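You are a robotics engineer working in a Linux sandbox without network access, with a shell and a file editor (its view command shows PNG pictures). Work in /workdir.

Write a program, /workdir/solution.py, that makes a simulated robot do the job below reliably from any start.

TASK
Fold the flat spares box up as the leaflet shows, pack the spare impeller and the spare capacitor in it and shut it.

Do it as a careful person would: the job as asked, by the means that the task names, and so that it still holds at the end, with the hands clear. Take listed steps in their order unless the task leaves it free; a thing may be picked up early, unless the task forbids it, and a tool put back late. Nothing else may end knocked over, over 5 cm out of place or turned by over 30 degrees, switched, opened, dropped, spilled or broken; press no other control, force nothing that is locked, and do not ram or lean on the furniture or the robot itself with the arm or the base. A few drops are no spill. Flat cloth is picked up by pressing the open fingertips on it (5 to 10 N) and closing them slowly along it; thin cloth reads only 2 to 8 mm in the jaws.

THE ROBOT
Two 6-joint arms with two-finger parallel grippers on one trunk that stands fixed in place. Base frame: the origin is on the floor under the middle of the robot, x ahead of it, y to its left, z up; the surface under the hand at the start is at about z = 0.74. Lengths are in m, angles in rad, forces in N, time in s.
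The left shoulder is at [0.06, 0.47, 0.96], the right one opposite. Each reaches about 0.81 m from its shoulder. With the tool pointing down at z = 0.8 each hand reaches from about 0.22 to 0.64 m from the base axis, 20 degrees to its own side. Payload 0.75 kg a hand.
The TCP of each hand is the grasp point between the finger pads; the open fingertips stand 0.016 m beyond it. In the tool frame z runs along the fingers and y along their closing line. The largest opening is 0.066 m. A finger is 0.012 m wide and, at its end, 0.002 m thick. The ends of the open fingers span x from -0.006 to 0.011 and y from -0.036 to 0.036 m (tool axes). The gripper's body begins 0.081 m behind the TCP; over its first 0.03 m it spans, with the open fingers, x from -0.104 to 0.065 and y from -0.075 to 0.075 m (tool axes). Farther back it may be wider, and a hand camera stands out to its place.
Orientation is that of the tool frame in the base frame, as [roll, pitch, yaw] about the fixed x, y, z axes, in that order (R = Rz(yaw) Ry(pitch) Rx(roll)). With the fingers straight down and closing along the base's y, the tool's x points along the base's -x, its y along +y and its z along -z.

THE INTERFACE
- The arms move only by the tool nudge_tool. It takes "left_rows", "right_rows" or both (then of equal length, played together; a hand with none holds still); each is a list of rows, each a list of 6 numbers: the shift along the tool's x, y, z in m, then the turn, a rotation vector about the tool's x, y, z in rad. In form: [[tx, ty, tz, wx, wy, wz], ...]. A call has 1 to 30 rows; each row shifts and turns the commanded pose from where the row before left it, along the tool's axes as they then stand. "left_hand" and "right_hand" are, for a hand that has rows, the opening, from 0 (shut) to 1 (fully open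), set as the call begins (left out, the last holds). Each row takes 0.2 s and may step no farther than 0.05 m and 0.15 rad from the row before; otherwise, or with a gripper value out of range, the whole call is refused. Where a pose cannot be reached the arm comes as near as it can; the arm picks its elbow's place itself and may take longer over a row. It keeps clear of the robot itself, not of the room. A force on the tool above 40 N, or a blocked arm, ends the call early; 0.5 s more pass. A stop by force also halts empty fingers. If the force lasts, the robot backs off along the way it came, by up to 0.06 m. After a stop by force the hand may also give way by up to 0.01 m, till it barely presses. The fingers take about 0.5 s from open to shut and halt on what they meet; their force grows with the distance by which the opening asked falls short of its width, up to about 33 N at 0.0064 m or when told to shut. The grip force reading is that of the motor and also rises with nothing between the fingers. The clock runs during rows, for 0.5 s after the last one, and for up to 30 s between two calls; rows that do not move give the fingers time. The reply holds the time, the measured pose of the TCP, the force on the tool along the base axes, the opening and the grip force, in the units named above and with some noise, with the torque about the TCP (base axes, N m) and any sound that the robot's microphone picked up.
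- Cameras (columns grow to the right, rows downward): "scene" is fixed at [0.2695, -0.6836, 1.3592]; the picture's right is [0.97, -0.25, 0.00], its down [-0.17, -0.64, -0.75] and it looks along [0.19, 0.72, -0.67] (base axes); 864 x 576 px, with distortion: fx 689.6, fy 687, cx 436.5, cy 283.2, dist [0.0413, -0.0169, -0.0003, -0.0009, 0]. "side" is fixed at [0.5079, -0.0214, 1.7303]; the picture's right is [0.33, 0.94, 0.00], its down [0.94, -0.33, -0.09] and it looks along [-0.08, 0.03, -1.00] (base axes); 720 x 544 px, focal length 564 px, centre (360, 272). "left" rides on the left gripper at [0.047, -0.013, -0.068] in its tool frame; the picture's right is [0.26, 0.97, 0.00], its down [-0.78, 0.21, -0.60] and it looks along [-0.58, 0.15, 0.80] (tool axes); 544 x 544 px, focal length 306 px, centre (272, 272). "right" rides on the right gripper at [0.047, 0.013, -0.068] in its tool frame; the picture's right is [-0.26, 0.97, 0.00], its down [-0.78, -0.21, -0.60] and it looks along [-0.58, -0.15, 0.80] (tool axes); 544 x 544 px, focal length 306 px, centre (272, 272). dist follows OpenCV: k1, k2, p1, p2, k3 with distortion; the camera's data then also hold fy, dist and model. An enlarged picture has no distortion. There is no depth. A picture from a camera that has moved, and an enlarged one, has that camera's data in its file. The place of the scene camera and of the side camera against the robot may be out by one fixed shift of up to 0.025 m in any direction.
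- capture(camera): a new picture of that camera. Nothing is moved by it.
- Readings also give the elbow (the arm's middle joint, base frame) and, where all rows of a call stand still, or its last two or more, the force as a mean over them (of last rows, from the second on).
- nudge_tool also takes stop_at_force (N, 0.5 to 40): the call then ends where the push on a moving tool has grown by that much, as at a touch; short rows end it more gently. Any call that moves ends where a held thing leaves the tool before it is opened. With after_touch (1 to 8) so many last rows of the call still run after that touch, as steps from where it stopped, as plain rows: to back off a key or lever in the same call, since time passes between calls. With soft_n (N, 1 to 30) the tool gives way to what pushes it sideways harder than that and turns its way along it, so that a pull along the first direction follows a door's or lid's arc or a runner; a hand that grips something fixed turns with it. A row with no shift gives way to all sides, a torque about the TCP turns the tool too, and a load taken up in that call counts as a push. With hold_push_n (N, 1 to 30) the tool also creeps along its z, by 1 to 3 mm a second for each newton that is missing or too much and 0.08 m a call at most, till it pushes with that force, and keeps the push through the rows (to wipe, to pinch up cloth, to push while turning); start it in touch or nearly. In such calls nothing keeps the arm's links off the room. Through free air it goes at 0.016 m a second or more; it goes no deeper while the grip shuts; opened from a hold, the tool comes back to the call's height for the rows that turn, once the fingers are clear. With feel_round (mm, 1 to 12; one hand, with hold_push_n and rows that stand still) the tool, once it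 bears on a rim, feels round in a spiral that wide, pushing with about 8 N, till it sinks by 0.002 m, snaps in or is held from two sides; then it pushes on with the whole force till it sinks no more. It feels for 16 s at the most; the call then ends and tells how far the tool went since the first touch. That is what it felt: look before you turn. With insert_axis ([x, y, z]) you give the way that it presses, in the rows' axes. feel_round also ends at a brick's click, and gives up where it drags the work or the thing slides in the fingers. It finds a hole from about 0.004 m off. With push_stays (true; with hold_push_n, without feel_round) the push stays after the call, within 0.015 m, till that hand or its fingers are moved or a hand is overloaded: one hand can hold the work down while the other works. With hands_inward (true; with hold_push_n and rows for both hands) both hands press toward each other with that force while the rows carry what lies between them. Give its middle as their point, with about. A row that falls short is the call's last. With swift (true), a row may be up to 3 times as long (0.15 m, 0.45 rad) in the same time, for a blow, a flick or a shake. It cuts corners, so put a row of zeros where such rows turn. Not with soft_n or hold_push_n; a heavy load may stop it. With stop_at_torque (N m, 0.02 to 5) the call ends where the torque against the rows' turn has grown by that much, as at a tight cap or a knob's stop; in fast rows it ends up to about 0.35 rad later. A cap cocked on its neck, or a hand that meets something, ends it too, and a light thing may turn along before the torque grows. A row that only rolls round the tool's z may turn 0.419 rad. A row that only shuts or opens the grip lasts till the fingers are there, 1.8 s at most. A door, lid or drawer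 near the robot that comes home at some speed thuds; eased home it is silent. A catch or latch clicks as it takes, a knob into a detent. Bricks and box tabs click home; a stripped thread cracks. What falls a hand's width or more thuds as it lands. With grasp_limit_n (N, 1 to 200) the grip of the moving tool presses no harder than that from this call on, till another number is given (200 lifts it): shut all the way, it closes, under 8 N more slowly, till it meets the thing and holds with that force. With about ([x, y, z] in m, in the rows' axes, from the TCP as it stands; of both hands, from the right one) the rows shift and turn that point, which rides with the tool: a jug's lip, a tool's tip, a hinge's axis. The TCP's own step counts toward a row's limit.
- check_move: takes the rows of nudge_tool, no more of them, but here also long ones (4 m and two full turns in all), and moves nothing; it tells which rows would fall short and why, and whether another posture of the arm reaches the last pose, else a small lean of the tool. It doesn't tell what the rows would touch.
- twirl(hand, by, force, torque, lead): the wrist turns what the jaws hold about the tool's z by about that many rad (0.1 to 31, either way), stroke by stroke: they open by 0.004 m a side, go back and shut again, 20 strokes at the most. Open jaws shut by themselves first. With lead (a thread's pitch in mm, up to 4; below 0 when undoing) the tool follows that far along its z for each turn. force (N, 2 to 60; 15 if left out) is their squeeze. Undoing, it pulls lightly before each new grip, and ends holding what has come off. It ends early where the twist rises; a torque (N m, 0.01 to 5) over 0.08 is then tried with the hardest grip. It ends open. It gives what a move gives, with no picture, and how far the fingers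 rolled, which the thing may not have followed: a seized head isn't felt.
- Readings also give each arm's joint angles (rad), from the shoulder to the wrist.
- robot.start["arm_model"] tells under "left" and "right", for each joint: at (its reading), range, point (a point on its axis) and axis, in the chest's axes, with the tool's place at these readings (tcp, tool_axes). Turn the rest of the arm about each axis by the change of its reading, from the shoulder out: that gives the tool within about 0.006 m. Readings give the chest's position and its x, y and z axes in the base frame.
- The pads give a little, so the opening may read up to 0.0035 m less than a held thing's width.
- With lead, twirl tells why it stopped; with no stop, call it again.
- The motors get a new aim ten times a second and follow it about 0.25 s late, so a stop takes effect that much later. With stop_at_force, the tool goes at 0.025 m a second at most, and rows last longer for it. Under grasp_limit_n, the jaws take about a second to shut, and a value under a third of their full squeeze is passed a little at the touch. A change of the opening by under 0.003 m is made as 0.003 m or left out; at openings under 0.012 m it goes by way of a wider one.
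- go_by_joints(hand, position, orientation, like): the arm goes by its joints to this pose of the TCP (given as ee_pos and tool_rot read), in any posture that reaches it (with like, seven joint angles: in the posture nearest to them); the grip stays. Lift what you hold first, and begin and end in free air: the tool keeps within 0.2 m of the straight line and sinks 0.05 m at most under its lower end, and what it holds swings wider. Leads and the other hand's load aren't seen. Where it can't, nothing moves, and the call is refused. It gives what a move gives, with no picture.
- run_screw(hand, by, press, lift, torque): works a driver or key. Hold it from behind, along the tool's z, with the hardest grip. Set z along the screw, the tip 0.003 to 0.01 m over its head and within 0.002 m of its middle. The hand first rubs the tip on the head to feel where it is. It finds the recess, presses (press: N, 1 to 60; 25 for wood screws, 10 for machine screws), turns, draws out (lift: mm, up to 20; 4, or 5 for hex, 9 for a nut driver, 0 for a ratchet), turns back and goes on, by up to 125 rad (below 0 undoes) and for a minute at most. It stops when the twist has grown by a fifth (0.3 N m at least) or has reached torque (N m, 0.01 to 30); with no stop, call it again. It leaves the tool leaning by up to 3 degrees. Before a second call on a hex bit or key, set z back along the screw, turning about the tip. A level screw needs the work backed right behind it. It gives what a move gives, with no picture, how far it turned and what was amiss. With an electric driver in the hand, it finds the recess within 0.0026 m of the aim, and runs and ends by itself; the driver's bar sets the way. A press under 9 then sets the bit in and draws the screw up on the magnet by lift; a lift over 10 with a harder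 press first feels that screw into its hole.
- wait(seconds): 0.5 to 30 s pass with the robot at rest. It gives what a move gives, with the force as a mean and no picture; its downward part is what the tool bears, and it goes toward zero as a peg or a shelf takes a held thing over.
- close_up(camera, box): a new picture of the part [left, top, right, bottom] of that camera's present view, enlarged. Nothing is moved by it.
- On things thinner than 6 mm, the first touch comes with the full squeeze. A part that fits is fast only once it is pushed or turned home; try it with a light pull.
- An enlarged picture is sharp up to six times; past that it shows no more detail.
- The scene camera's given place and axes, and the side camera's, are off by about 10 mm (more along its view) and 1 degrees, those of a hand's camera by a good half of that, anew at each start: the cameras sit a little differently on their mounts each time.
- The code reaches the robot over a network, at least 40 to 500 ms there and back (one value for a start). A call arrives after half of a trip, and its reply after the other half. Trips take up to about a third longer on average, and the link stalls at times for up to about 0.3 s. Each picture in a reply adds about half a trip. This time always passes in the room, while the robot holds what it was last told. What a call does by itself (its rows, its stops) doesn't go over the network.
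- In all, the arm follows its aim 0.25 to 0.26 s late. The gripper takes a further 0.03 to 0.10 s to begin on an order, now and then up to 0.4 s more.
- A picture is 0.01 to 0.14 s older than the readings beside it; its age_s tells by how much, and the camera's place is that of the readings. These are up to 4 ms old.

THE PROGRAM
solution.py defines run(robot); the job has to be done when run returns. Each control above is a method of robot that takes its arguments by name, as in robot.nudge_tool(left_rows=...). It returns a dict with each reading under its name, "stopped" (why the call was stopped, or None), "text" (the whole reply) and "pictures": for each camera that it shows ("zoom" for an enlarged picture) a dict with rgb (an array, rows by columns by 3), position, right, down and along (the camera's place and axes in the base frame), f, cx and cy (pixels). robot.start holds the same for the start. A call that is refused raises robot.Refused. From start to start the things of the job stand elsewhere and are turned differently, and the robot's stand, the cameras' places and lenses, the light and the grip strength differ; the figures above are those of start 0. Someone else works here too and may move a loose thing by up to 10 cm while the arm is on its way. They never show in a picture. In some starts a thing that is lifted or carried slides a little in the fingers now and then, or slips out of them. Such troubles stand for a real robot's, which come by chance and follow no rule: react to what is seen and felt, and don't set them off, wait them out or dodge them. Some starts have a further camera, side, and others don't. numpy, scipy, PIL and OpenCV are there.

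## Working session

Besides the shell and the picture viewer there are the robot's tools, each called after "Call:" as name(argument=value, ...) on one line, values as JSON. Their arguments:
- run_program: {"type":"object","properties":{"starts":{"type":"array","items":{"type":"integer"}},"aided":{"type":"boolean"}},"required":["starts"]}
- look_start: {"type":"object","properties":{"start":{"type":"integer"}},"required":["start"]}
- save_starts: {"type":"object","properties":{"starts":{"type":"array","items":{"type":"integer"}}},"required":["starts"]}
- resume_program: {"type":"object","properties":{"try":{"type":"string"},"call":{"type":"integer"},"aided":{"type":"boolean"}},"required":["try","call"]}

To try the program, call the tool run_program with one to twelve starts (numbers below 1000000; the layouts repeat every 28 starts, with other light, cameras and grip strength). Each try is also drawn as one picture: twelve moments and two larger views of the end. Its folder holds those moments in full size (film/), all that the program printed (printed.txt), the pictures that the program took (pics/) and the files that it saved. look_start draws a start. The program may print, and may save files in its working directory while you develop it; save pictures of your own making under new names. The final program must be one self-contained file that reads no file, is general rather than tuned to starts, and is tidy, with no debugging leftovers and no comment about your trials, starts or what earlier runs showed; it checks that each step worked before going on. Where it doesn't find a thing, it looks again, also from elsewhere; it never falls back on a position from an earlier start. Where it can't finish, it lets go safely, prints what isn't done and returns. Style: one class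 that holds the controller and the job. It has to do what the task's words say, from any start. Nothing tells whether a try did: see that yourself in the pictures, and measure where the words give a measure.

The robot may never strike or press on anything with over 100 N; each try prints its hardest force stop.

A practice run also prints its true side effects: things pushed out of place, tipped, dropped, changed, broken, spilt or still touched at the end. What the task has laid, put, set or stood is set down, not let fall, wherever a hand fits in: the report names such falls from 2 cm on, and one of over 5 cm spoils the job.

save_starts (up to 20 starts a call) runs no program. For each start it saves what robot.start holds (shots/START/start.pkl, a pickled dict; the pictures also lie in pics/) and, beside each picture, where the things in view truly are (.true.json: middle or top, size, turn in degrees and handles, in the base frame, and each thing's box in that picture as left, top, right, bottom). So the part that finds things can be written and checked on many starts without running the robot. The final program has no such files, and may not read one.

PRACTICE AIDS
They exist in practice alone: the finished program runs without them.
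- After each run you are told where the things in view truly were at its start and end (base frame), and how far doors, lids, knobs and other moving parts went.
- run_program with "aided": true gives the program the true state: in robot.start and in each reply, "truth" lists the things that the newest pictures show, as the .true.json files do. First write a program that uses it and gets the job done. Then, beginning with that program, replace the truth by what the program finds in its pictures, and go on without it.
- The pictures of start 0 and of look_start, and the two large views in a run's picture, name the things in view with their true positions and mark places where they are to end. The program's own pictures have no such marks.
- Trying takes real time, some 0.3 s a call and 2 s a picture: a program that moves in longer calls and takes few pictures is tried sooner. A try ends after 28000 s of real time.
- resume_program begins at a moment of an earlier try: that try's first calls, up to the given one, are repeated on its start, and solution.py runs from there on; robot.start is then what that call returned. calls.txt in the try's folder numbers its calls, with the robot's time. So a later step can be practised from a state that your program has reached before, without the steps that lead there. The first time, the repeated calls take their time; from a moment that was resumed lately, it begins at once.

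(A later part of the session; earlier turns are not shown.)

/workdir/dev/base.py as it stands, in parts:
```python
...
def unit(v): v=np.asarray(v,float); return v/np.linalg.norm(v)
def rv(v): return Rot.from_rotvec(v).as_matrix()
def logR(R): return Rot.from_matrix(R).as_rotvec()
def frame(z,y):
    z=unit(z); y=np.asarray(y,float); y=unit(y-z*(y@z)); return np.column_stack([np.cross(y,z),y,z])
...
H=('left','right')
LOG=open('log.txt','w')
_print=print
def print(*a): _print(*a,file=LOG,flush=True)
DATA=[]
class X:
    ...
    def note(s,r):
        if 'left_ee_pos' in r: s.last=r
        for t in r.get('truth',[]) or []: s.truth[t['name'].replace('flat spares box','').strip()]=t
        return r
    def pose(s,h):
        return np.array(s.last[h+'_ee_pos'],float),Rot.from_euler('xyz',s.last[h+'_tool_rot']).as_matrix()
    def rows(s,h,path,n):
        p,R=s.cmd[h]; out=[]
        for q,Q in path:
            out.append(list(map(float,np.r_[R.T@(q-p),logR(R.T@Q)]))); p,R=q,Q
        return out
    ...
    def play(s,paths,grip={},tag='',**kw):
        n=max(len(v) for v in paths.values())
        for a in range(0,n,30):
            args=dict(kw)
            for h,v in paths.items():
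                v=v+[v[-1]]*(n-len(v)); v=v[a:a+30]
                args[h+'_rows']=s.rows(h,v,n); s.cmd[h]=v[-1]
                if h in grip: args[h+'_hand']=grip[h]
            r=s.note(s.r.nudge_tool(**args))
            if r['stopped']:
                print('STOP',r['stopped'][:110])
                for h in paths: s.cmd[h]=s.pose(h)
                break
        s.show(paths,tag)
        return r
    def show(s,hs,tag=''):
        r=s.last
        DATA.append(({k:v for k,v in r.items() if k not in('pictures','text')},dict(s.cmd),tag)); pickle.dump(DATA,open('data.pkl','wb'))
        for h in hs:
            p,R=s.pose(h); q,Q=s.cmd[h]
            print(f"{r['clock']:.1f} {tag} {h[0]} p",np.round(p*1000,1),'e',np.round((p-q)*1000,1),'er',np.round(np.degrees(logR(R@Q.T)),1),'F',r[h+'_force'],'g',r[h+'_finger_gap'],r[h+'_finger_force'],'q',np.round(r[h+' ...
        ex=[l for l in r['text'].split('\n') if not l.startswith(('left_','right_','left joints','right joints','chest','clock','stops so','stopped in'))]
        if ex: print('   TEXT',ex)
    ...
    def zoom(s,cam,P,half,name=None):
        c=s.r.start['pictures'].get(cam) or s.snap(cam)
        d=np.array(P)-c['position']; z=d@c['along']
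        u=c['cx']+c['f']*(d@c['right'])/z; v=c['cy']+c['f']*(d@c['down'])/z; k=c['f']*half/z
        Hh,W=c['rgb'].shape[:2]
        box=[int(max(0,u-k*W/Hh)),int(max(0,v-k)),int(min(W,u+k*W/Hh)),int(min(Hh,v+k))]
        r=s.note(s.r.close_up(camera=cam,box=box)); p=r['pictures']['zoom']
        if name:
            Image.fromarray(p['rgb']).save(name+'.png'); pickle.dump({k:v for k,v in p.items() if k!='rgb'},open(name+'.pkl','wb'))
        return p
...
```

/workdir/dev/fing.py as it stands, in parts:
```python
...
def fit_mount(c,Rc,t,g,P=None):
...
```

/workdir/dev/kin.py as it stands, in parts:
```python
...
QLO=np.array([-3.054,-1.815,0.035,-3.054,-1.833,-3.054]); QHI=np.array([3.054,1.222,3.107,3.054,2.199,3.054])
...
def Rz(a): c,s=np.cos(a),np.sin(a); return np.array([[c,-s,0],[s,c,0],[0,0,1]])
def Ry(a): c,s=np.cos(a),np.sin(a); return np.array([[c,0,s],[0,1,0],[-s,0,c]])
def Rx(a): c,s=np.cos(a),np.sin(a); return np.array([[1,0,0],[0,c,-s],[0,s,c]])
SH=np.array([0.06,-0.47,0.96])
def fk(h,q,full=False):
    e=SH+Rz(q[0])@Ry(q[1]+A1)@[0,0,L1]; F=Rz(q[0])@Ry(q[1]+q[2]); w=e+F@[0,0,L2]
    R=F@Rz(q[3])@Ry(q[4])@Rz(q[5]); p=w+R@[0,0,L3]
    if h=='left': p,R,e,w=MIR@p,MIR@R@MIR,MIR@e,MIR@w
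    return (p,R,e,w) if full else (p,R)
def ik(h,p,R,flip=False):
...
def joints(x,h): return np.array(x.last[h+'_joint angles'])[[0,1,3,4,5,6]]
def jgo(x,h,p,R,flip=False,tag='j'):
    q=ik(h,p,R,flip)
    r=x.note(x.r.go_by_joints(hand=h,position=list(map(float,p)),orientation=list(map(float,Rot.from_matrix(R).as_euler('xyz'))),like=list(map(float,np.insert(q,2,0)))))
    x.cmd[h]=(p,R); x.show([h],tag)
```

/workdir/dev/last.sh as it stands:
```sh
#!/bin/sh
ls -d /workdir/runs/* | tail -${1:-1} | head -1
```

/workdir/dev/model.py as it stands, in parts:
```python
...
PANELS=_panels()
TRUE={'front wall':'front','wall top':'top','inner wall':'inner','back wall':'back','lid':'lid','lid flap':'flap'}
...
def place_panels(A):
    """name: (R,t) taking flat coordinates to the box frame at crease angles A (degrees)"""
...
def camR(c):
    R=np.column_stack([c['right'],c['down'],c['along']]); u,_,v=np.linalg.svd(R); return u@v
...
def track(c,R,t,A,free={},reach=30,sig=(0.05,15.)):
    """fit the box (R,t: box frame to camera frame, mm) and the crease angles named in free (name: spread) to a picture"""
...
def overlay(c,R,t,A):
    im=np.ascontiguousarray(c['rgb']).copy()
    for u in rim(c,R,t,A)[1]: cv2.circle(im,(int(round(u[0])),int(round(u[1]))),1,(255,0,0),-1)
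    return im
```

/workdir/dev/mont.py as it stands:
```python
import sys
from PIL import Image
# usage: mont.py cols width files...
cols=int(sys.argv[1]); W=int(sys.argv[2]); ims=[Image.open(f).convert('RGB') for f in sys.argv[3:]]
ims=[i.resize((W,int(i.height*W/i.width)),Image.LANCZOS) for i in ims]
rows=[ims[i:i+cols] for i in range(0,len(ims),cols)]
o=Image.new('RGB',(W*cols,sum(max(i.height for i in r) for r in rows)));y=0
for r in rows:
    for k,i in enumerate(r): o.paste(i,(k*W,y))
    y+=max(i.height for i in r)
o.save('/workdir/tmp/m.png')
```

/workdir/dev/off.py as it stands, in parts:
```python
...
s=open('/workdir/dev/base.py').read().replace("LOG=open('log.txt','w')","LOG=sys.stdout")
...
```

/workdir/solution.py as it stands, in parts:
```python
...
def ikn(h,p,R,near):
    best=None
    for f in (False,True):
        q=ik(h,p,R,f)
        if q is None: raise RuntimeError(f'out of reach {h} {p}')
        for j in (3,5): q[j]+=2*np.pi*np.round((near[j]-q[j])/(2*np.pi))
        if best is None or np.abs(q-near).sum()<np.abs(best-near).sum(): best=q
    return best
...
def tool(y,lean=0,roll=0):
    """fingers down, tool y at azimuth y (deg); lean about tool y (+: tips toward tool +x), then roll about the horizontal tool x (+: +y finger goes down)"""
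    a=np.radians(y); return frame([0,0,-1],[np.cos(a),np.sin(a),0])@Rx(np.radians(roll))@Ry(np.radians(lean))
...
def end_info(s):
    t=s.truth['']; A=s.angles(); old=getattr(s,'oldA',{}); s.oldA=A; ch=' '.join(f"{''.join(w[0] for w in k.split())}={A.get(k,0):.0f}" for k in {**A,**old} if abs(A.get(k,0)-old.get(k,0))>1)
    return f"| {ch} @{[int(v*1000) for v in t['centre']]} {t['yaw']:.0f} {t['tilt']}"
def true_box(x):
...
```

View /workdir/tmp/m.png

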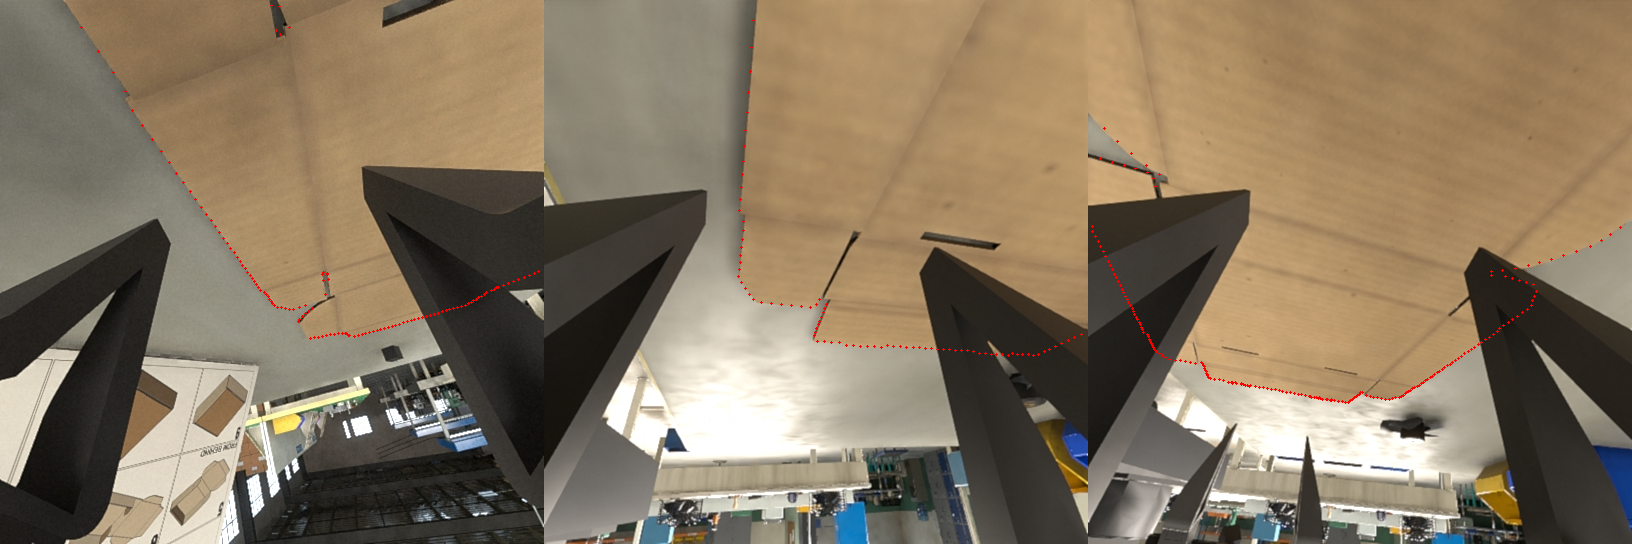

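```bash
cd /workdir/dev; cat > ctl3.py <<'EOF'
NOMR={'left':np.array([[0.2558,-0.7759,-0.5767],[0.9667,0.2053,0.1526],[0,-0.5966,0.8026]]),'right':np.array([[-0.2558,-0.7759,-0.5767],[0.9667,-0.2053,-0.1526],[0,-0.5966,0.8026]])}
NOMT={'left':np.array([0.0474,-0.0127,-0.0675]),'right':np.array([0.0475,0.0126,-0.0683])}
for _h in NOMR: _u,_,_v=np.linalg.svd(NOMR[_h]); NOMR[_h]=_u@_v
KP=np.array([200.,285,400,70,300,19]); UP=np.array([0,0,1.])
def servo(q):
    p,R,e,w=fk('right',q,True); u=Rz(q[0])[:,0]; rw,rp=(w-SH)@u,(p-SH)@u
    return np.array([0,55*rw+20*(rp-rw)-2.5,5.3,-1.5,1,0])/1000,np.array([3,4.5+35*rw,9.3,2.5,6.2,3.2])/1000
def jac(h,q):
    p,R=fk(h,q); J=np.zeros((6,6))
    for i in range(6):
        d=np.zeros(6); d[i]=1e-5; p2,R2=fk(h,q+d); J[:3,i]=(p2-p)/1e-5; J[3:,i]=logR(R2@R.T)/1e-5
    return J
def ikn(h,p,R,near):
    best=None
    for f in (False,True):
        q=ik(h,p,R,f)
        if q is None: raise RuntimeError(f'out of reach {h} {p}')
        for j in (3,5): q[j]+=2*np.pi*np.round((near[j]-q[j])/(2*np.pi))
        if best is None or np.abs(q-near).sum()<np.abs(best-near).sum(): best=q
    return best
def TIP(side=0,gap=0.0,lean=0): return np.array([2-5*np.sign(lean),side*gap/2,16])/1000
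def tool(y,lean=0,roll=0):
    """fingers down, tool y at azimuth y (deg); lean about tool y (+: tips toward tool +x), then roll about the horizontal tool x (+: +y finger goes down)"""
    a=np.radians(y); return frame([0,0,-1],[np.cos(a),np.sin(a),0])@Rx(np.radians(roll))@Ry(np.radians(lean))
def turn(axis,deg): return rv(np.array(axis,float)*np.radians(deg))
BOXES={'rail':(-28,22,-75,75,-108,-78),'motor':(-45,25,-40,40,-150,-90),'brk':(-105,-30,-23,23,-140,-81),'cam':(25,68,-32,32,-100,-58),'wrist':(-22,22,-35,35,-220,-140)}
def _pts(b):
    lo,hi=np.array(b[::2],float),np.array(b[1::2],float); g=[np.linspace(l,u,max(2,int((u-l)/14)+1)) for l,u in zip(lo,hi)]
    G=np.stack(np.meshgrid(*g),-1).reshape(-1,3); return G[((G==lo)|(G==hi)).any(1)]
BP={k:_pts(b) for k,b in BOXES.items()}
def body(h,q,g):
    p,R,e,w=fk(h,q,True); P={k:v@R.T+p*1000 for k,v in BP.items()}
    F=[(xx,s*(g/2+yy),16-d) for s in (1,-1) for d in np.linspace(0,60,9) for xx in (7+.21*d,-2.8-.35*d) for yy in (.09*d,2.3+min(.42*d,22))]
    P['fing']=np.array(F)@R.T+p*1000
    u=unit(e-w); a=unit(np.cross(u,UP)); b=np.cross(u,a)
    P['arm']=np.array([w*1000+u*d+a*i+b*j for d in range(0,300,25) for i in(-22,22) for j in(-22,22)])
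    return P,p*1000,R
def sdf(P,b):
    lo,hi=np.array(b[::2]),np.array(b[1::2]); d=np.maximum(lo-P,P-hi); return (np.linalg.norm(np.maximum(d,0),axis=1)+np.minimum(d.max(1),0)).min()
class C:
    def __init__(s,robot,state=None):
        s.r=robot; s.last=robot.start; s.truth={}; s.note(robot.start); s.oldA={}; s.A={}
        s.q={}; s.way={}; s.force={}; s.cmd={}; s.tip={h:TIP() for h in H}; s.mount={}; s.grip={h:s.gap(h) for h in H}; s.corr={}
        if state: s.__dict__.update(state)
        else:
            s.B={h:s.true_box() for h in H}
            for h in H: s.keep(h); s.sync(h)
    def mark(s,name):
        import copy
        pickle.dump({k:copy.deepcopy(getattr(s,k)) for k in('q','way','force','cmd','tip','mount','grip','corr','B','A','truth','calls')},open(f'state_{name}.pkl','wb')); print('MARK',name,s.calls)
    calls=0
    def call(s,name,**kw): s.calls+=1; return s.note(getattr(s.r,name)(**kw))
    def note(s,r):
        if 'left_ee_pos' in r: s.last=r
        for t in r.get('truth',[]) or []: s.truth[t['name'].replace('flat spares box','').strip()]=t
        return r
    def gap(s,h): return s.last[h+'_finger_gap']*1000
    def pose(s,h): return np.array(s.last[h+'_ee_pos'],float),Rot.from_euler('xyz',s.last[h+'_tool_rot']).as_matrix()
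    def true_box(s):
        t=s.truth['']; return np.array([*t['centre'][:2],.74]),Rz(np.radians(t['yaw']))
    def true_angles(s): return {TRUE[k]:v['now'] for k,v in s.truth.items() if k in TRUE}
    def keep(s,h):
        o,B=s.true_box(); o1,B1=s.B[h]; s.corr[h]=(o1-B1@B.T@o,B1@B.T)
    def retruth(s):
        o,B=s.true_box()
        for h,(t,R) in s.corr.items(): s.B[h]=(t+R@o,R@B)
    def inbox(s,h,p,R): o,B=s.B[h]; return B.T@(p+R@s.tip[h]-o)*1000,B.T@R
    def aim(s,h): return s.inbox(h,*fk(h,s.q[h]))
    def at(s,h): return s.inbox(h,*s.pose(h))
    def push(s,h): return s.B[h][1].T@s.last[h+'_force']
    def solve(s,h,p,R,near=None):
        o,B=s.B[h]; R=B@R; p=o+B@np.array(p,float)/1000-R@s.tip[h]
        q=ik(h,p,R) if near is None else ikn(h,p,R,near)
        if q is None: raise RuntimeError(f'out of reach {h} {p}')
        return q
    def sync(s,h):
        p,R=s.pose(h)
        s.call('go_by_joints',hand=h,position=list(map(float,p)),orientation=list(map(float,Rot.from_matrix(R).as_euler('xyz'))),like=list(map(float,s.last[h+'_joint angles'])))
        s.cmd[h]=(p,R); s.q[h]=ikn(h,p,R,joints(s,h)); s.way[h]=np.zeros(6); s.force[h]=np.zeros(3)
    def clear(s,qs,tag):
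        n=max(len(v) for v in qs.values()); worst={}
        def low(k,d,lim):
            if d<lim and d<worst.get(k,99): worst[k]=d
        T=place_panels(s.A)
        for k in sorted({*range(0,n,3),n-1}):
            Bd={h:body(h,qs[h][min(k,len(qs[h])-1)] if h in qs else s.q[h],s.grip[h]) for h in H}
            for h,g in (H,H[::-1]):
                _,p,R=Bd[g]
                for a,P in Bd[h][0].items():
                    L=(P-p)@R
                    if np.linalg.norm(L,axis=1).min()<260:
                        for b,box in BOXES.items(): low(f'{h[0]}.{a}-{b}',sdf(L,box),14)
                    if h in qs:
                        low(f'{h[0]}.{a}-plate',sdf(P,(-500,165,-600,600,0,830)),14); low(f'{h[0]}.{a}-leaflet',sdf(P,(615,900,-300,300,0,1000)),5)
                        if a!='fing':
                            low(f'{h[0]}.{a}-table',P[:,2].min()-740,10); o,B=s.B[h]; Lb=(P-o*1000)@B
                            if Lb[:,2].min()<250:
                                for nm,(Q,t) in T.items():
                                    if t.any(): pl=np.array(PANELS[nm][3]); low(f'{h[0]}.{a}-{nm}',sdf((Lb-t)@Q,(pl[:,0].min(),pl[:,0].max(),pl[:,1].min(),pl[:,1].max(),0,3)),8)
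                if h in qs:
                    q=qs[h][min(k,len(qs[h])-1)]; low(h[0]+'.reach',606-1000*np.linalg.norm(fk('right',q,True)[3]-SH),18); low(h[0]+'.q5',np.degrees(abs(q[4])),12); low(h[0]+'.limit',np.degrees(min((q-QLO).min(),(QHI-q).min())),5)
        if worst: print('   !!',tag,' '.join(f'{k}={v:.0f}' for k,v in sorted(worst.items(),key=lambda e:e[1])[:5]))
    def follow(s,qs,force={},grip={},tag='',**kw):
        paths={}; s.grip.update(grip)
        if DRY: s.clear(qs,tag or f'call {s.calls}')
        for h,Q in qs.items():
            out=[]; f0=s.force[h]; f1=np.array(force.get(h,f0),float)
            F=f1 if f1.ndim==2 else [f0+(f1-f0)*(k+1)/len(Q) for k in range(len(Q))]
            for q,f in zip(Q,F):
                s.way[h]=np.clip(s.way[h]+(q-s.q[h])/0.002,-1,1); s.q[h]=q; sag,play=servo(q)
                out.append(fk(h,q+s.way[h]*play-sag+(jac(h,q)[:3].T@s.B[h][1]@f)/KP))
            s.force[h]=F[-1]; paths[h]=out
        n=max(len(v) for v in paths.values()); rows={h:[] for h in paths}
        for k in range(n):
            nxt={h:v[min(k,len(v)-1)] for h,v in paths.items()}
            m=int(max(max(np.linalg.norm(nxt[h][0]-s.cmd[h][0])/0.049,np.linalg.norm(logR(s.cmd[h][1].T@nxt[h][1]))/0.148) for h in paths))+1
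            for h in paths:
                (p,R),(p1,R1)=s.cmd[h],nxt[h]; w=logR(R.T@R1)/m
                rows[h]+=[list(map(float,np.r_[(R@rv(w*i)).T@(p1-p)/m,w])) for i in range(m)]; s.cmd[h]=nxt[h]
        for a in range(0,len(next(iter(rows.values()))),30):
            r=s.call('nudge_tool',**{h+'_rows':v[a:a+30] for h,v in rows.items()},**{h+'_hand':g/66. for h,g in grip.items()},**kw)
            if r['stopped']:
                print('STOP',r['stopped'][:100])
                for h in H: s.cmd[h]=s.pose(h); s.q[h]=ikn(h,*s.pose(h),joints(s,h)); s.way[h]=np.zeros(6); s.force[h]=np.zeros(3)
                break
        s.show(qs,tag)
        if 'out of reach' in r['text']: raise SystemExit('short')
        return r
    def info(s):
        t=s.truth['']; A=s.true_angles(); ch=' '.join(f"{k}={A[k]:.0f}" for k in A if abs(A[k]-s.oldA.get(k,0))>1); s.oldA.update({k:A[k] for k in A if abs(A[k]-s.oldA.get(k,0))>1})
        now=f"@{[int(v*1000) for v in t['centre']]} {t['yaw']:.0f} {t['tilt']}"; old=getattr(s,'oldP',''); s.oldP=now
        return f"| {ch} {now if now!=old else ''}"
    def show(s,hs,tag=''):
        r=s.last
        if DRY: return
        DATA.append(({k:v for k,v in r.items() if k not in('pictures','text')},dict(s.cmd),tag,dict(s.q))); pickle.dump(DATA,open('data.pkl','wb'))
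        for h in (hs if tag is not None else []):
            p,R=s.at(h); q,Q=s.aim(h); I=lambda v:','.join(str(int(round(e))) for e in v)
            print(f"{tag} {h[0]} {I(p)} e {I(p-q)} F {I(s.push(h))} g {s.gap(h):.1f}/{r[h+'_finger_force']:.0f}",s.info())
        ex=[l for l in r['text'].split('\n') if not l.startswith(('left_','right_','left joints','right joints','chest','clock','stops so','stopped in'))]
        if ex: print('   TEXT',ex)
    def mv(s,step=25,turn=0.1,hold=0,force={},grip={},tag=None,kw={},**goals):
        """goals: (tip place, turn[, force]) or a list of them; None keeps"""
        goals={h:(g if isinstance(g,list) else [g]) for h,g in goals.items()}
        qs={h:[] for h in goals}; fs={h:[] for h in goals}; cur={h:(*s.aim(h),s.force[h]) for h in goals}; near=dict(s.q)
        for k in range(max(len(g) for g in goals.values())):
            nxt={h:(*g[min(k,len(g)-1)],None)[:3] for h,g in goals.items()}
            nxt={h:[c if v is None else np.array(v,float) for v,c in zip(nxt[h],cur[h])] for h in goals}
            n=max(max(1,int(np.ceil(np.linalg.norm(nxt[h][0]-cur[h][0])/step)),int(np.ceil(np.linalg.norm(logR(cur[h][1].T@nxt[h][1]))/turn))) for h in goals)
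            for h in goals:
                (p,R,f),(p1,R1,f1)=cur[h],nxt[h]; w=logR(R.T@R1)
                for i in range(1,n+1):
                    near[h]=s.solve(h,p+(p1-p)*i/n,R@rv(w*i/n),near[h]); qs[h].append(near[h]); fs[h].append(f+(f1-f)*i/n)
            cur=nxt
        for h in qs: qs[h]+=[qs[h][-1]]*hold; fs[h]+=[fs[h][-1]]*hold
        return s.follow(qs,fs,grip,tag,**kw)
    def jmv(s,grip={},tag=None,**goals):
        q1={h:s.solve(h,p,R) for h,(p,R) in goals.items()}
        n=int(max(np.max(np.abs(q1[h]-s.q[h])/[0.08,0.08,0.1,0.14,0.14,0.14]) for h in goals))+1
        return s.follow({h:[s.q[h]+(q1[h]-s.q[h])*i/n for i in range(1,n+1)] for h in goals},{h:np.zeros(3) for h in goals},grip,tag)
    def snap(s,cam,name=None):
        if DRY: return
        p=s.call('capture',camera=cam)['pictures'][cam]
        if name: Image.fromarray(p['rgb']).save(name+'.png')
        return p
    def zoom(s,cam,P,half,name):
        if DRY: return
        c=getattr(s,'cam_'+cam,None) or s.snap(cam); setattr(s,'cam_'+cam,c); o,B=s.true_box()
        d=o+B@np.array(P)/1000-c['position']; z=d@c['along']; u=c['cx']+c['f']*(d@c['right'])/z; v=c['cy']+c['f']*(d@c['down'])/z; k=c['f']*half/z/1000; Hh,W=c['rgb'].shape[:2]
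        p=s.call('close_up',camera=cam,box=[int(max(0,u-k*W/Hh)),int(max(0,v-k)),int(min(W,u+k*W/Hh)),int(min(Hh,v+k))])['pictures']['zoom']
        Image.fromarray(p['rgb']).save(name+'.png'); return p
    def look(s,h,name=None,free={},reach=24):
        if DRY: return
        c=s.snap(h)
        if h not in s.mount:
            d,_,rms=fit_mount(c,NOMR[h],NOMT[h],s.last[h+'_finger_gap']); s.mount[h]=(rv(d[:3])@NOMR[h],NOMT[h]+d[3:])
        R=camR(c)@NOMR[h].T; p=np.array(c['position'])-R@NOMT[h]; Rc=R@s.mount[h][0]; pc=p+R@s.mount[h][1]; o,B=s.B[h]
        s.A=s.true_angles(); R1,t1,A,q=track(c,Rc.T@B,Rc.T@(o-pc)*1000,s.A,free,reach); o1,B1=pc+Rc@t1/1000,Rc@R1
        pickle.dump((c,Rc.T@B,Rc.T@(o-pc)*1000,s.A,R1,t1),open(f'look{s.calls:03d}.pkl','wb'))
        if name: Image.fromarray(overlay(c,R1,t1,A)).save(name+'.png')
        a0=s.at(h)[0]
        if q['n']>30 and q['share']>0.55: s.B[h]=(o1,B1); s.keep(h)
        print('  look',h[0],s.calls,q['n'],q['share'],np.round(s.at(h)[0]-a0).astype(int),np.round(np.degrees(logR(B1.T@B))).astype(int))
DRY=False; STATE=None
EOF
cat > dry.py <<'EOF'
import sys,os,types,json
os.chdir('/workdir/tmp'); src=open('/workdir/solution.py').read().replace("LOG=open('log.txt','w')","LOG=__import__('sys').stdout")
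M={}; exec(src,M); M['DRY']=True
import numpy as np
from scipy.spatial.transform import Rotation as Rot
class Fake:
    Refused=RuntimeError
    def __init__(s,box):
        s.p={'left':(np.array([.34,.1,1.01]),M['DOWN']),'right':(np.array([.32,-.15,1.04]),M['DOWN'])}; s.g={'left':1,'right':1}; s.t=0; s.box=box; s.start=s.rep()
    def rep(s):
        r={'stopped':None,'text':'','clock':s.t,'truth':[{'name':'flat spares box','centre':[s.box[0],s.box[1],.741],'yaw':s.box[2],'tilt':0}]}
        for h,(p,R) in s.p.items():
            q=M['ik'](h,p,R); q=np.zeros(6) if q is None else q
            r.update({h+'_ee_pos':p,h+'_tool_rot':Rot.from_matrix(R).as_euler('xyz'),h+'_force':np.zeros(3),h+'_finger_gap':s.g[h]*.066,h+'_finger_force':0,h+'_joint angles':np.insert(q,2,0)})
        return r
    def go_by_joints(s,hand,position,orientation,like=None): s.p[hand]=(np.array(position),Rot.from_euler('xyz',orientation).as_matrix()); s.t+=1; return s.rep()
    def wait(s,seconds): s.t+=seconds; return s.rep()
    def nudge_tool(s,**kw):
        for h in s.p:
            p,R=s.p[h]
            for w in kw.get(h+'_rows',[]): p=p+R@w[:3]; R=R@M['rv'](w[3:]); n=len(kw[h+'_rows'])
            s.p[h]=(p,R); s.g[h]=kw.get(h+'_hand',s.g[h])
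        s.t+=0.2*n+0.7; return s.rep()
f=Fake([float(v) for v in sys.argv[1:4]] or (0.405,-0.05,0)); M['run'](f); print('time',round(f.t))
EOF
cat > mk.sh <<'EOF'
#!/bin/sh
# mk.sh script.py [state.pkl]
cd /workdir/dev; (sed '/^class X/,$d' base.py; cat kin.py model.py fing.py ctl3.py ops.py $1) > ../solution.py
[ -n "$2" ] && python -c "
import base64,sys,zlib
open('/workdir/solution.py','a').write('import base64,zlib\nSTATE=pickle.loads(zlib.decompress(base64.b64decode(%r)))\n'%base64.b64encode(zlib.compress(open('$2','rb').read())))"
exit 0
EOF
cat > ops.py <<'EOF'
def other(h): return H[h=='left']
def park(x,*hs):
    x.jmv(**{h:([-60,300,170],tool(0,-10)) if h=='left' else ([-60,-230,170],tool(180,-10)) for h in hs})
def drag(x,goal=(0.405,-0.05,0.0),gain=1.4):
    for k in range(3):
        o,B=x.true_box(); t=B.T@(np.array([*goal[:2],.74])-o)*1000; a=goal[2]-np.arctan2(B[1,0],B[0,0]); t[2]=0
        if k and np.linalg.norm(t)<7 and abs(a)<0.04: break
        spot={'right':np.array([0,-90.,0]),'left':np.array([0,190.,0])}; R={'right':tool(180,-15),'left':tool(0,-15)}
        for h in H: x.tip[h]=TIP(0,0,-1)
        x.jmv(grip={h:66 for h in H},**{h:(spot[h]+[0,0,70],R[h]) for h in H})
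        for h in H:
            if k==0: x.look(h,reach=45)
        x.mv(grip={h:0 for h in H},**{h:(spot[h]+[0,0,14],None) for h in H})
        x.mv(step=4,**{h:(spot[h]+[0,0,3],None,[0,0,-8]) for h in H},tag='press')
        x.mv(step=8,**{h:[(spot[h]+gain*(t*k+Rz(a*k)@spot[h]-spot[h])+[0,0,3],R[h]) for k in np.linspace(0,1,5)[1:]] for h in H})
        x.mv(grip={h:0 for h in H},**{h:[(x.aim(h)[0]+[0,0,8],None,[0,0,0]),(x.aim(h)[0]+[0,0,70],None)] for h in H},tag='up'); x.retruth()
def hold(x,h,p,R,F=14):
    x.tip[h]=np.array([(-3 if R[2,0]>0 else 7),0,16])/1000
    x.jmv(grip={h:66},**{h:([*p,75],R)}); x.look(h)
    x.mv(**{h:([*p,12],R)})
    x.mv(**{h:([*p,3],R,[0,0,-7])},step=3)
    for k in range(0 if DRY else 3):
        f=x.push(h)[2]-4
        if abs(f-F)<3: break
        x.mv(**{h:(None,None,x.force[h]-[0,0,np.clip(F-f,-8,9)])},tag='hold')
def unhold(x,h,dz=80):
    x.mv(**{h:[(x.aim(h)[0]+[0,0,6],None,[0,0,0]),(x.aim(h)[0]+[0,0,dz],None)]}); x.retruth()
EOF
cat > e16.py <<'EOF'
def lift(x,h,P,o,L,R0,N=12,top=90,name='l',roll=6):
    P=np.array([*P,0.]); o=np.array([*o,0.]); sg=np.sign(R0[:,1]@o); ax=np.cross(o,UP)
    R=turn(ax,-roll)@R0; x.tip[h]=np.array([(-3 if R[2,0]>0 else 7),sg*33,16])/1000
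    def G(d,z,f=None): return P+o*(L+d)+[0,0,z],R,f
    x.jmv(grip={h:66},**{h:G(8,70)[:2]}); x.look(h)
    x.mv(**{h:G(8,22)}); x.look(h,name+'look',reach=0)
    x.mv(**{h:[G(8,8),G(6,0,[0,0,-4])]},step=4,tag='land')
    x.mv(**{h:[G(0,0),G(0,0,-o*N-3*UP)]},step=3,tag='push')
    def A(a):
        t=np.radians(a); return P+(o*np.cos(t)+UP*np.sin(t))*(L-np.interp(a,[35,60],[0,8])),R,-o*np.interp(a,[25,50],[N,1.5])
    x.mv(**{h:[A(a) for a in (6,13,20,28,36)]},step=10,tag='a36')
    x.mv(**{h:[A(a) for a in np.linspace(36,top,7)[1:]]},step=10,tag='top')
    x.zoom('scene',P,120,name)
    x.mv(**{h:[(A(a)[0]+[0,0,3],None,[0,0,0]) for a in np.linspace(top,30,4)]+[G(12,25),G(12,80)]},step=12,tag='up'); x.retruth()
def run(robot):
    x=C(robot,STATE)
    if not STATE: drag(x); park(x,'right'); x.mark('placed')
    hold(x,'left',(-20,20),tool(180,20))
    lift(x,'right',(96.5,-40),(1,0),47.5,tool(180,-28),name='far')
    park(x,'right'); unhold(x,'left')
    hold(x,'left',(15,20),tool(180,25))
    lift(x,'right',(-96.5,-40),(-1,0),47.5,tool(180,-15),name='near',roll=5)
    park(x,'right'); unhold(x,'left')
EOF
./mk.sh e16.py; python dry.py
```

```text
MARK placed 8
   !! call 11 r.rail-leaflet=3
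   !! call 12 r.rail-leaflet=3
   !! land r.rail-leaflet=3
   !! up r.rail-leaflet=-1
   !! up r.fing-cam=14
time 62
```

```bash
cd /workdir/dev; sed -i "s/sdf(P,(615,900,-300,300,0,1000))/sdf(P-np.outer(P[:,2]-740,[.35,0,0]),(615,900,-300,300,0,1000))/" ctl3.py; ./mk.sh e16.py; python dry.py
```

```text
MARK placed 8
   !! up r.fing-cam=14
time 62
```

Call:
run_program(starts=[5], aided=true)

```text
start 5: the program ran to its end; ended at 71 s after 50 calls; force stops 0; side effects: none; picture: runs/028_start5/film.png
truly, at the start (base frame, m): flat spares box middle [0.387, -0.017, 0.741], turned -14.0 degrees; spare impeller middle [0.534, -0.287, 0.752], turned -124.0 degrees; flat spares box inside top [0.387, -0.015, 0.743], turned -14.0 degrees; spare capacitor middle [0.41, 0.456, 0.752], turned 113.0 degrees; flat spares box inner wall middle [0.349, -0.166, 0.741], turned to 0.0 degrees (shut 90.0, open 0.0); flat spares box wall top middle [0.355, -0.14, 0.741], turned to -0.0 degrees (shut 90.0, open 0.0); flat spares box front wall middle [0.362, -0.114, 0.741], turned to -0.0 degrees (shut 90.0, open 0.0); flat spares box right front ear middle [0.478, -0.146, 0.741], turned to -0.0 degrees (shut 90.0, open 0.0); flat spares box left front ear middle [0.245, -0.087, 0.741], turned to -0.0 degrees (shut 90.0, open 0.0); flat spares box right side middle [0.503, -0.047, 0.741], turned to 0.0 degrees (shut 90.0, open 0.0); flat spares box left lid wing middle [0.329, 0.202, 0.741], turned to 0.0 degrees (shut 90.0, open 0.0); flat spares box left back ear middle [0.295, 0.109, 0.741], turned to 0.0 degrees (shut 90.0, open 0.0); flat spares box lid middle [0.435, 0.172, 0.741], turned to 0.0 degrees (shut 90.0, open 0.0); flat spares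 box left side middle [0.27, 0.012, 0.741], turned to 0.0 degrees (shut 90.0, open 0.0); flat spares box back wall middle [0.411, 0.08, 0.741], turned to -0.0 degrees (shut 90.0, open 0.0); flat spares box lid flap middle [0.457, 0.26, 0.741], turned to 0.0 degrees (shut 90.0, open 0.0)
truly, at the end (base frame, m): flat spares box middle [0.41, -0.053, 0.741], turned -1.0 degrees; spare impeller middle [0.534, -0.287, 0.752], turned -124.0 degrees; flat spares box inside top [0.41, -0.051, 0.743], turned -1.0 degrees; spare capacitor middle [0.41, 0.456, 0.752], turned 113.0 degrees; flat spares box back wall middle [0.411, 0.047, 0.741], turned to -0.0 degrees (shut 90.0, open 0.0); flat spares box right side middle [0.53, -0.055, 0.743], turned to 4.1 degrees (shut 90.0, open 0.0); flat spares box front wall middle [0.408, -0.153, 0.742], turned to 0.1 degrees (shut 90.0, open 0.0); flat spares box left side middle [0.289, -0.051, 0.742], turned to 0.0 degrees (shut 90.0, open 0.0); flat spares box right back ear middle [0.531, 0.045, 0.743], turned to 0.0 degrees (shut 90.0, open 0.0); flat spares box left back ear middle [0.291, 0.049, 0.742], turned to 0.1 degrees (shut 90.0, open 0.0); flat spares box wall top middle [0.407, -0.18, 0.742], turned to 0.2 degrees (shut 90.0, open 0.0); flat spares box lid middle [0.413, 0.142, 0.741], turned to -0.0 degrees (shut 90.0, open 0.0); flat spares box right front ear middle [0.528, -0.157, 0.743], turned to 0.1 degrees (shut 90.0, open 0.0); flat spares box inner wall middle [0.407, -0.206, 0.742], turned to 0.0 degrees (shut 90.0, open 0.0); flat spares box left front ear middle [0.288, -0.153, 0.742], turned to 0.1 degrees (shut 90.0, open 0.0); flat spares box right lid wing middle [0.523, 0.143, 0.742], turned to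 0.1 degrees (shut 90.0, open 0.0)
truly, parts that move: flat spares box inner wall turns from 90 (shut) to 0 (open) degrees: 0 at the start, 0 to 0 on the way, 0 at the end; flat spares box wall top turns from 90 (shut) to 0 (open) degrees: -0 at the start, -0 to 0.2 on the way, 0.2 at the end; flat spares box front wall turns from 90 (shut) to 0 (open) degrees: -0 at the start, -0 to 0.1 on the way, 0.1 at the end; flat spares box right front ear turns from 90 (shut) to 0 (open) degrees: -0 at the start, -0 to 0.1 on the way, 0.1 at the end; flat spares box left front ear turns from 90 (shut) to 0 (open) degrees: -0 at the start, -0 to 0.1 on the way, 0.1 at the end; flat spares box right side turns from 90 (shut) to 0 (open) degrees: 0 at the start, 0 to 4.1 on the way, 4.1 at the end; flat spares box left lid wing turns from 90 (shut) to 0 (open) degrees: 0 at the start, 0 to 0.1 on the way, 0.1 at the end; flat spares box left back ear turns from 90 (shut) to 0 (open) degrees: 0 at the start, 0 to 0.1 on the way, 0.1 at the end
```

```bash
cd /workdir; d=$(dev/last.sh); echo $d; cat $d/log.txt | cut -c1-170; tail -3 $d/printed.txt
```

```text
/workdir/runs/028_start5
  look l 4 133 0.81 [ 0  0 -1] [0 0 3]
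  look r 5 128 0.82 [-3  1  1] [-1 -2  2]
press l -2,192,2 e -2,2,-1 F -5,2,16 g 0.0/25 |  @[387, -17, 741] -14 0
press r 0,-91,5 e 0,-1,2 F 0,-4,23 g 0.0/26 |  
up l -29,143,73 e 0,0,0 F -1,1,-5 g 0.0/25 |  @[416, -55, 742] -1 0
up r 67,-124,71 e 1,1,-2 F -2,-1,-4 g 0.0/26 |  
press l -1,192,3 e -1,2,0 F -3,2,19 g 0.0/25 |  
press r 0,-91,8 e 0,-1,5 F -3,-6,26 g 0.0/26 |  
up l -21,196,73 e -1,0,0 F -1,1,-6 g 0.0/25 |  @[407, -49, 742] 0 0
up r -14,-83,73 e -1,0,0 F -1,-1,-6 g 0.0/26 |  
MARK placed 15
  look l 17 58 0.78 [-7 -1  1] [-1  2  1]
hold l -18,18,5 e 2,-2,2 F -4,7,18 g 66.0/0 |  @[407, -49, 741] 0 0
  look r 22 107 0.91 [ 2 -8 -9] [0 0 0]
  look r 24 97 0.98 [-1  3 -1] [0 0 0]
land r 151,-41,0 e 1,-1,0 F 6,1,14 g 64.9/0 |  @[407, -50, 741] 0 0
push r 145,-42,1 e 1,-2,1 F 21,5,-2 g 66.0/0 |  
a36 r 125,-35,23 e -9,5,-5 F 13,9,-5 g 66.0/0 | side+=4 @[405, -52, 741] -2 0
top r 96,-39,38 e -1,1,-2 F 13,8,-3 g 66.0/0 |  
up r 156,-41,82 e 0,-1,2 F -2,1,-6 g 66.0/0 |  
  look l 35 30 0.41 [0 0 0] [0 0 0]
hold l 16,18,3 e 1,-2,0 F -5,6,18 g 66.0/1 |  @[408, -55, 741] -2 0
  look r 40 105 0.83 [-2 10 15] [0 0 0]
  look r 42 113 0.98 [-4  3 -3] [0 0 0]
land r -153,-43,1 e -3,-3,1 F -12,-19,17 g 66.0/0 |  @[409, -55, 741] -2 0
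push r -145,-42,1 e -1,-2,1 F -13,-8,12 g 66.0/0 |  
a36 r -127,-41,29 e 8,-1,2 F 0,-1,-6 g 66.0/0 |  @[411, -55, 741] -1 0
top r -95,-41,39 e 1,-1,-1 F -6,-7,1 g 66.0/0 |  
up r -158,-41,80 e -2,-1,0 F -1,1,-7 g 66.0/0 |  
```

```bash
cd /workdir/dev; cat >> ops.py <<'EOF'
def tipshot(x,h,name,half=16):
    if DRY: return
    Rc,t=x.mount[h]; v=(x.tip[h]-t)@Rc; u=272+306*v[:2]/v[2]; k=306*half/1000/v[2]
    p=x.call('close_up',camera=h,box=[int(u[0]-k),int(u[1]-k),int(u[0]+k),int(u[1]+k)])['pictures']['zoom']; Image.fromarray(p['rgb']).save(name+'.png')
EOF
cat > e17.py <<'EOF'
def lift(x,h,P,o,L,R0,N=12,name='l',roll=5):
    P=np.array([*P,0.]); o=np.array([*o,0.]); sg=np.sign(R0[:,1]@o); ax=np.cross(o,UP)
    R=turn(ax,-roll)@R0; x.tip[h]=np.array([2-5*np.clip(R[2,0]*20,-1,1),sg*33,16])/1000
    def G(d,z,f=None): return P+o*(L+d)+[0,0,z],R,f
    x.jmv(grip={h:66},**{h:G(8,70)[:2]}); x.look(h)
    x.mv(**{h:G(8,22)}); x.look(h,reach=0)
    x.mv(**{h:[G(8,8),G(5,0,[0,0,-4])]},step=4,tag='land'); tipshot(x,h,name+'0')
    x.mv(**{h:[G(0,0),G(0,0,-o*N-6*UP)]},step=3,tag='push'); tipshot(x,h,name+'1')
    for k,z in enumerate((2,4,7,11,16)):
        x.mv(**{h:G((L*L-z*z)**.5-L,z,-o*N)},step=10,tag=f'z{z}')
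        if k<4: tipshot(x,h,f'{name}{k+2}')
    x.mv(**{h:[G(3,3,[0,0,0]),G(12,10),G(12,80)]},step=12,tag='up'); x.retruth()
def run(robot):
    x=C(robot,STATE)
    hold(x,'left',(15,30),tool(180,25))
    lift(x,'right',(-96.5,-45),(-1,0),47.5,tool(180,0),name='a')
    lift(x,'right',(-96.5,-45),(-1,0),47.5,tool(180,-15),name='b')
    park(x,'right'); unhold(x,'left')
EOF
./mk.sh e17.py; python dry.py; ./mk.sh e17.py ../runs/028_start5/state_placed.pkl
```

```text
time 42
```

Call:
resume_program(try="028_start5", call=15, aided=true)

```text
start 5: the program ran to its end; ended at 61 s after 43 calls; force stops 0; side effects: none; picture: runs/029_start5/film.png
truly, at the start (base frame, m): flat spares box middle [0.387, -0.017, 0.741], turned -14.0 degrees; spare impeller middle [0.534, -0.287, 0.752], turned -124.0 degrees; flat spares box inside top [0.387, -0.015, 0.743], turned -14.0 degrees; spare capacitor middle [0.41, 0.456, 0.752], turned 113.0 degrees; flat spares box inner wall middle [0.349, -0.166, 0.741], turned to 0.0 degrees (shut 90.0, open 0.0); flat spares box wall top middle [0.355, -0.14, 0.741], turned to -0.0 degrees (shut 90.0, open 0.0); flat spares box front wall middle [0.362, -0.114, 0.741], turned to -0.0 degrees (shut 90.0, open 0.0); flat spares box right front ear middle [0.478, -0.146, 0.741], turned to -0.0 degrees (shut 90.0, open 0.0); flat spares box left front ear middle [0.245, -0.087, 0.741], turned to -0.0 degrees (shut 90.0, open 0.0); flat spares box right side middle [0.503, -0.047, 0.741], turned to 0.0 degrees (shut 90.0, open 0.0); flat spares box left lid wing middle [0.329, 0.202, 0.741], turned to 0.0 degrees (shut 90.0, open 0.0); flat spares box left back ear middle [0.295, 0.109, 0.741], turned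 to 0.0 degrees (shut 90.0, open 0.0); flat spares box lid middle [0.435, 0.172, 0.741], turned to 0.0 degrees (shut 90.0, open 0.0); flat spares box left side middle [0.27, 0.012, 0.741], turned to 0.0 degrees (shut 90.0, open 0.0); flat spares box back wall middle [0.411, 0.08, 0.741], turned to -0.0 degrees (shut 90.0, open 0.0); flat spares box lid flap middle [0.457, 0.26, 0.741], turned to 0.0 degrees (shut 90.0, open 0.0)
truly, at the end (base frame, m): flat spares box middle [0.412, -0.049, 0.741], turned 1.0 degrees; spare impeller middle [0.534, -0.287, 0.752], turned -124.0 degrees; flat spares box inside top [0.412, -0.048, 0.743], turned 1.0 degrees; spare capacitor middle [0.41, 0.456, 0.752], turned 113.0 degrees; flat spares box back wall middle [0.41, 0.051, 0.742], turned to 0.0 degrees (shut 90.0, open 0.0); flat spares box left side middle [0.292, -0.052, 0.742], turned to 0.0 degrees (shut 90.0, open 0.0); flat spares box right side middle [0.532, -0.047, 0.742], turned to 0.1 degrees (shut 90.0, open 0.0); flat spares box front wall middle [0.414, -0.15, 0.742], turned to 0.1 degrees (shut 90.0, open 0.0); flat spares box left back ear middle [0.29, 0.048, 0.742], turned to 0.1 degrees (shut 90.0, open 0.0); flat spares box right back ear middle [0.53, 0.053, 0.742], turned to 0.1 degrees (shut 90.0, open 0.0); flat spares box lid middle [0.408, 0.146, 0.742], turned to -0.0 degrees (shut 90.0, open 0.0); flat spares box wall top middle [0.414, -0.176, 0.742], turned to 0.2 degrees (shut 90.0, open 0.0); flat spares box inner wall middle [0.415, -0.203, 0.742], turned to 0.0 degrees (shut 90.0, open 0.0); flat spares box left front ear middle [0.294, -0.154, 0.742], turned to 0.1 degrees (shut 90.0, open 0.0); flat spares box right front ear middle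 [0.534, -0.149, 0.742], turned to 0.1 degrees (shut 90.0, open 0.0); flat spares box left lid wing middle [0.298, 0.147, 0.742], turned to 0.1 degrees (shut 90.0, open 0.0)
truly, parts that move: flat spares box inner wall turns from 90 (shut) to 0 (open) degrees: 0 at the start, 0 to 0 on the way, 0 at the end; flat spares box wall top turns from 90 (shut) to 0 (open) degrees: -0 at the start, -0 to 0.2 on the way, 0.2 at the end; flat spares box front wall turns from 90 (shut) to 0 (open) degrees: -0 at the start, -0 to 0.1 on the way, 0.1 at the end; flat spares box right front ear turns from 90 (shut) to 0 (open) degrees: -0 at the start, -0 to 0.1 on the way, 0.1 at the end; flat spares box left front ear turns from 90 (shut) to 0 (open) degrees: -0 at the start, -0 to 0.1 on the way, 0.1 at the end; flat spares box right side turns from 90 (shut) to 0 (open) degrees: 0 at the start, 0 to 0.1 on the way, 0.1 at the end; flat spares box left lid wing turns from 90 (shut) to 0 (open) degrees: 0 at the start, 0 to 0.1 on the way, 0.1 at the end; flat spares box left back ear turns from 90 (shut) to 0 (open) degrees: 0 at the start, 0 to 0.1 on the way, 0.1 at the end
```

```bash
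cd /workdir; d=$(dev/last.sh); echo $d; cat $d/log.txt | cut -c1-170; tail -3 $d/printed.txt; python dev/mont.py 6 270 $d/a?.png $d/b?.png
```

```text
/workdir/runs/029_start5
  look l 17 40 0.53 [0 0 0] [-1  2  0]
hold l 14,29,3 e -1,-1,0 F -10,10,16 g 65.6/0 |  @[408, -51, 741] 0 0
  look r 22 110 0.71 [3 5 1] [1 0 1]
  look r 24 119 0.8 [-2 -1  2] [0 0 0]
land r -150,-44,1 e -1,1,1 F -9,-12,13 g 66.0/0 |  @[408, -51, 741] -1 0
push r -147,-44,1 e -3,1,1 F -17,-9,15 g 66.0/0 |  
z2 r -140,-47,2 e 4,-2,0 F -7,-1,-6 g 66.0/0 | side-=1 @[410, -51, 741] 0 0
z4 r -139,-47,4 e 5,-2,0 F -6,-1,-7 g 66.0/0 | side-=4 @[411, -51, 741] 0 0
z7 r -139,-48,6 e 5,-3,-1 F -6,0,-8 g 66.0/0 | side-=5 
z11 r -138,-48,9 e 5,-3,-2 F -7,-2,-9 g 66.0/0 | side-=9 
z16 r -136,-47,13 e 5,-2,-3 F 2,5,-7 g 66.0/0 | side-=5 @[413, -50, 741] 1 0
up r -155,-43,80 e 1,2,0 F -1,-1,-6 g 66.0/0 | side-=0 
  look r 40 106 0.83 [ 1  0 -1] [0 0 0]
  look r 42 98 0.99 [-2  3 -1] [0 0 0]
land r -150,-46,0 e -1,-1,0 F -7,-11,12 g 66.0/0 |  
push r -149,-45,0 e -5,0,0 F -19,-8,17 g 66.0/0 |  
z2 r -141,-48,1 e 3,-3,-1 F -8,-1,-6 g 66.0/0 |  @[414, -50, 741] 1 0
z4 r -141,-47,3 e 3,-2,-1 F -8,-2,-8 g 66.0/1 | side-=2 
z7 r -140,-48,5 e 3,-3,-2 F -8,-1,-8 g 66.0/0 | side-=5 
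z11 r -140,-48,8 e 3,-3,-3 F -6,-1,-9 g 66.0/0 | side-=9 
z16 r -136,-47,15 e 5,-2,-1 F -1,-1,-7 g 66.0/0 | side-=0 @[414, -51, 741] 1 0
up r -156,-45,79 e 0,0,-1 F 0,0,-6 g 66.0/0 |  
```

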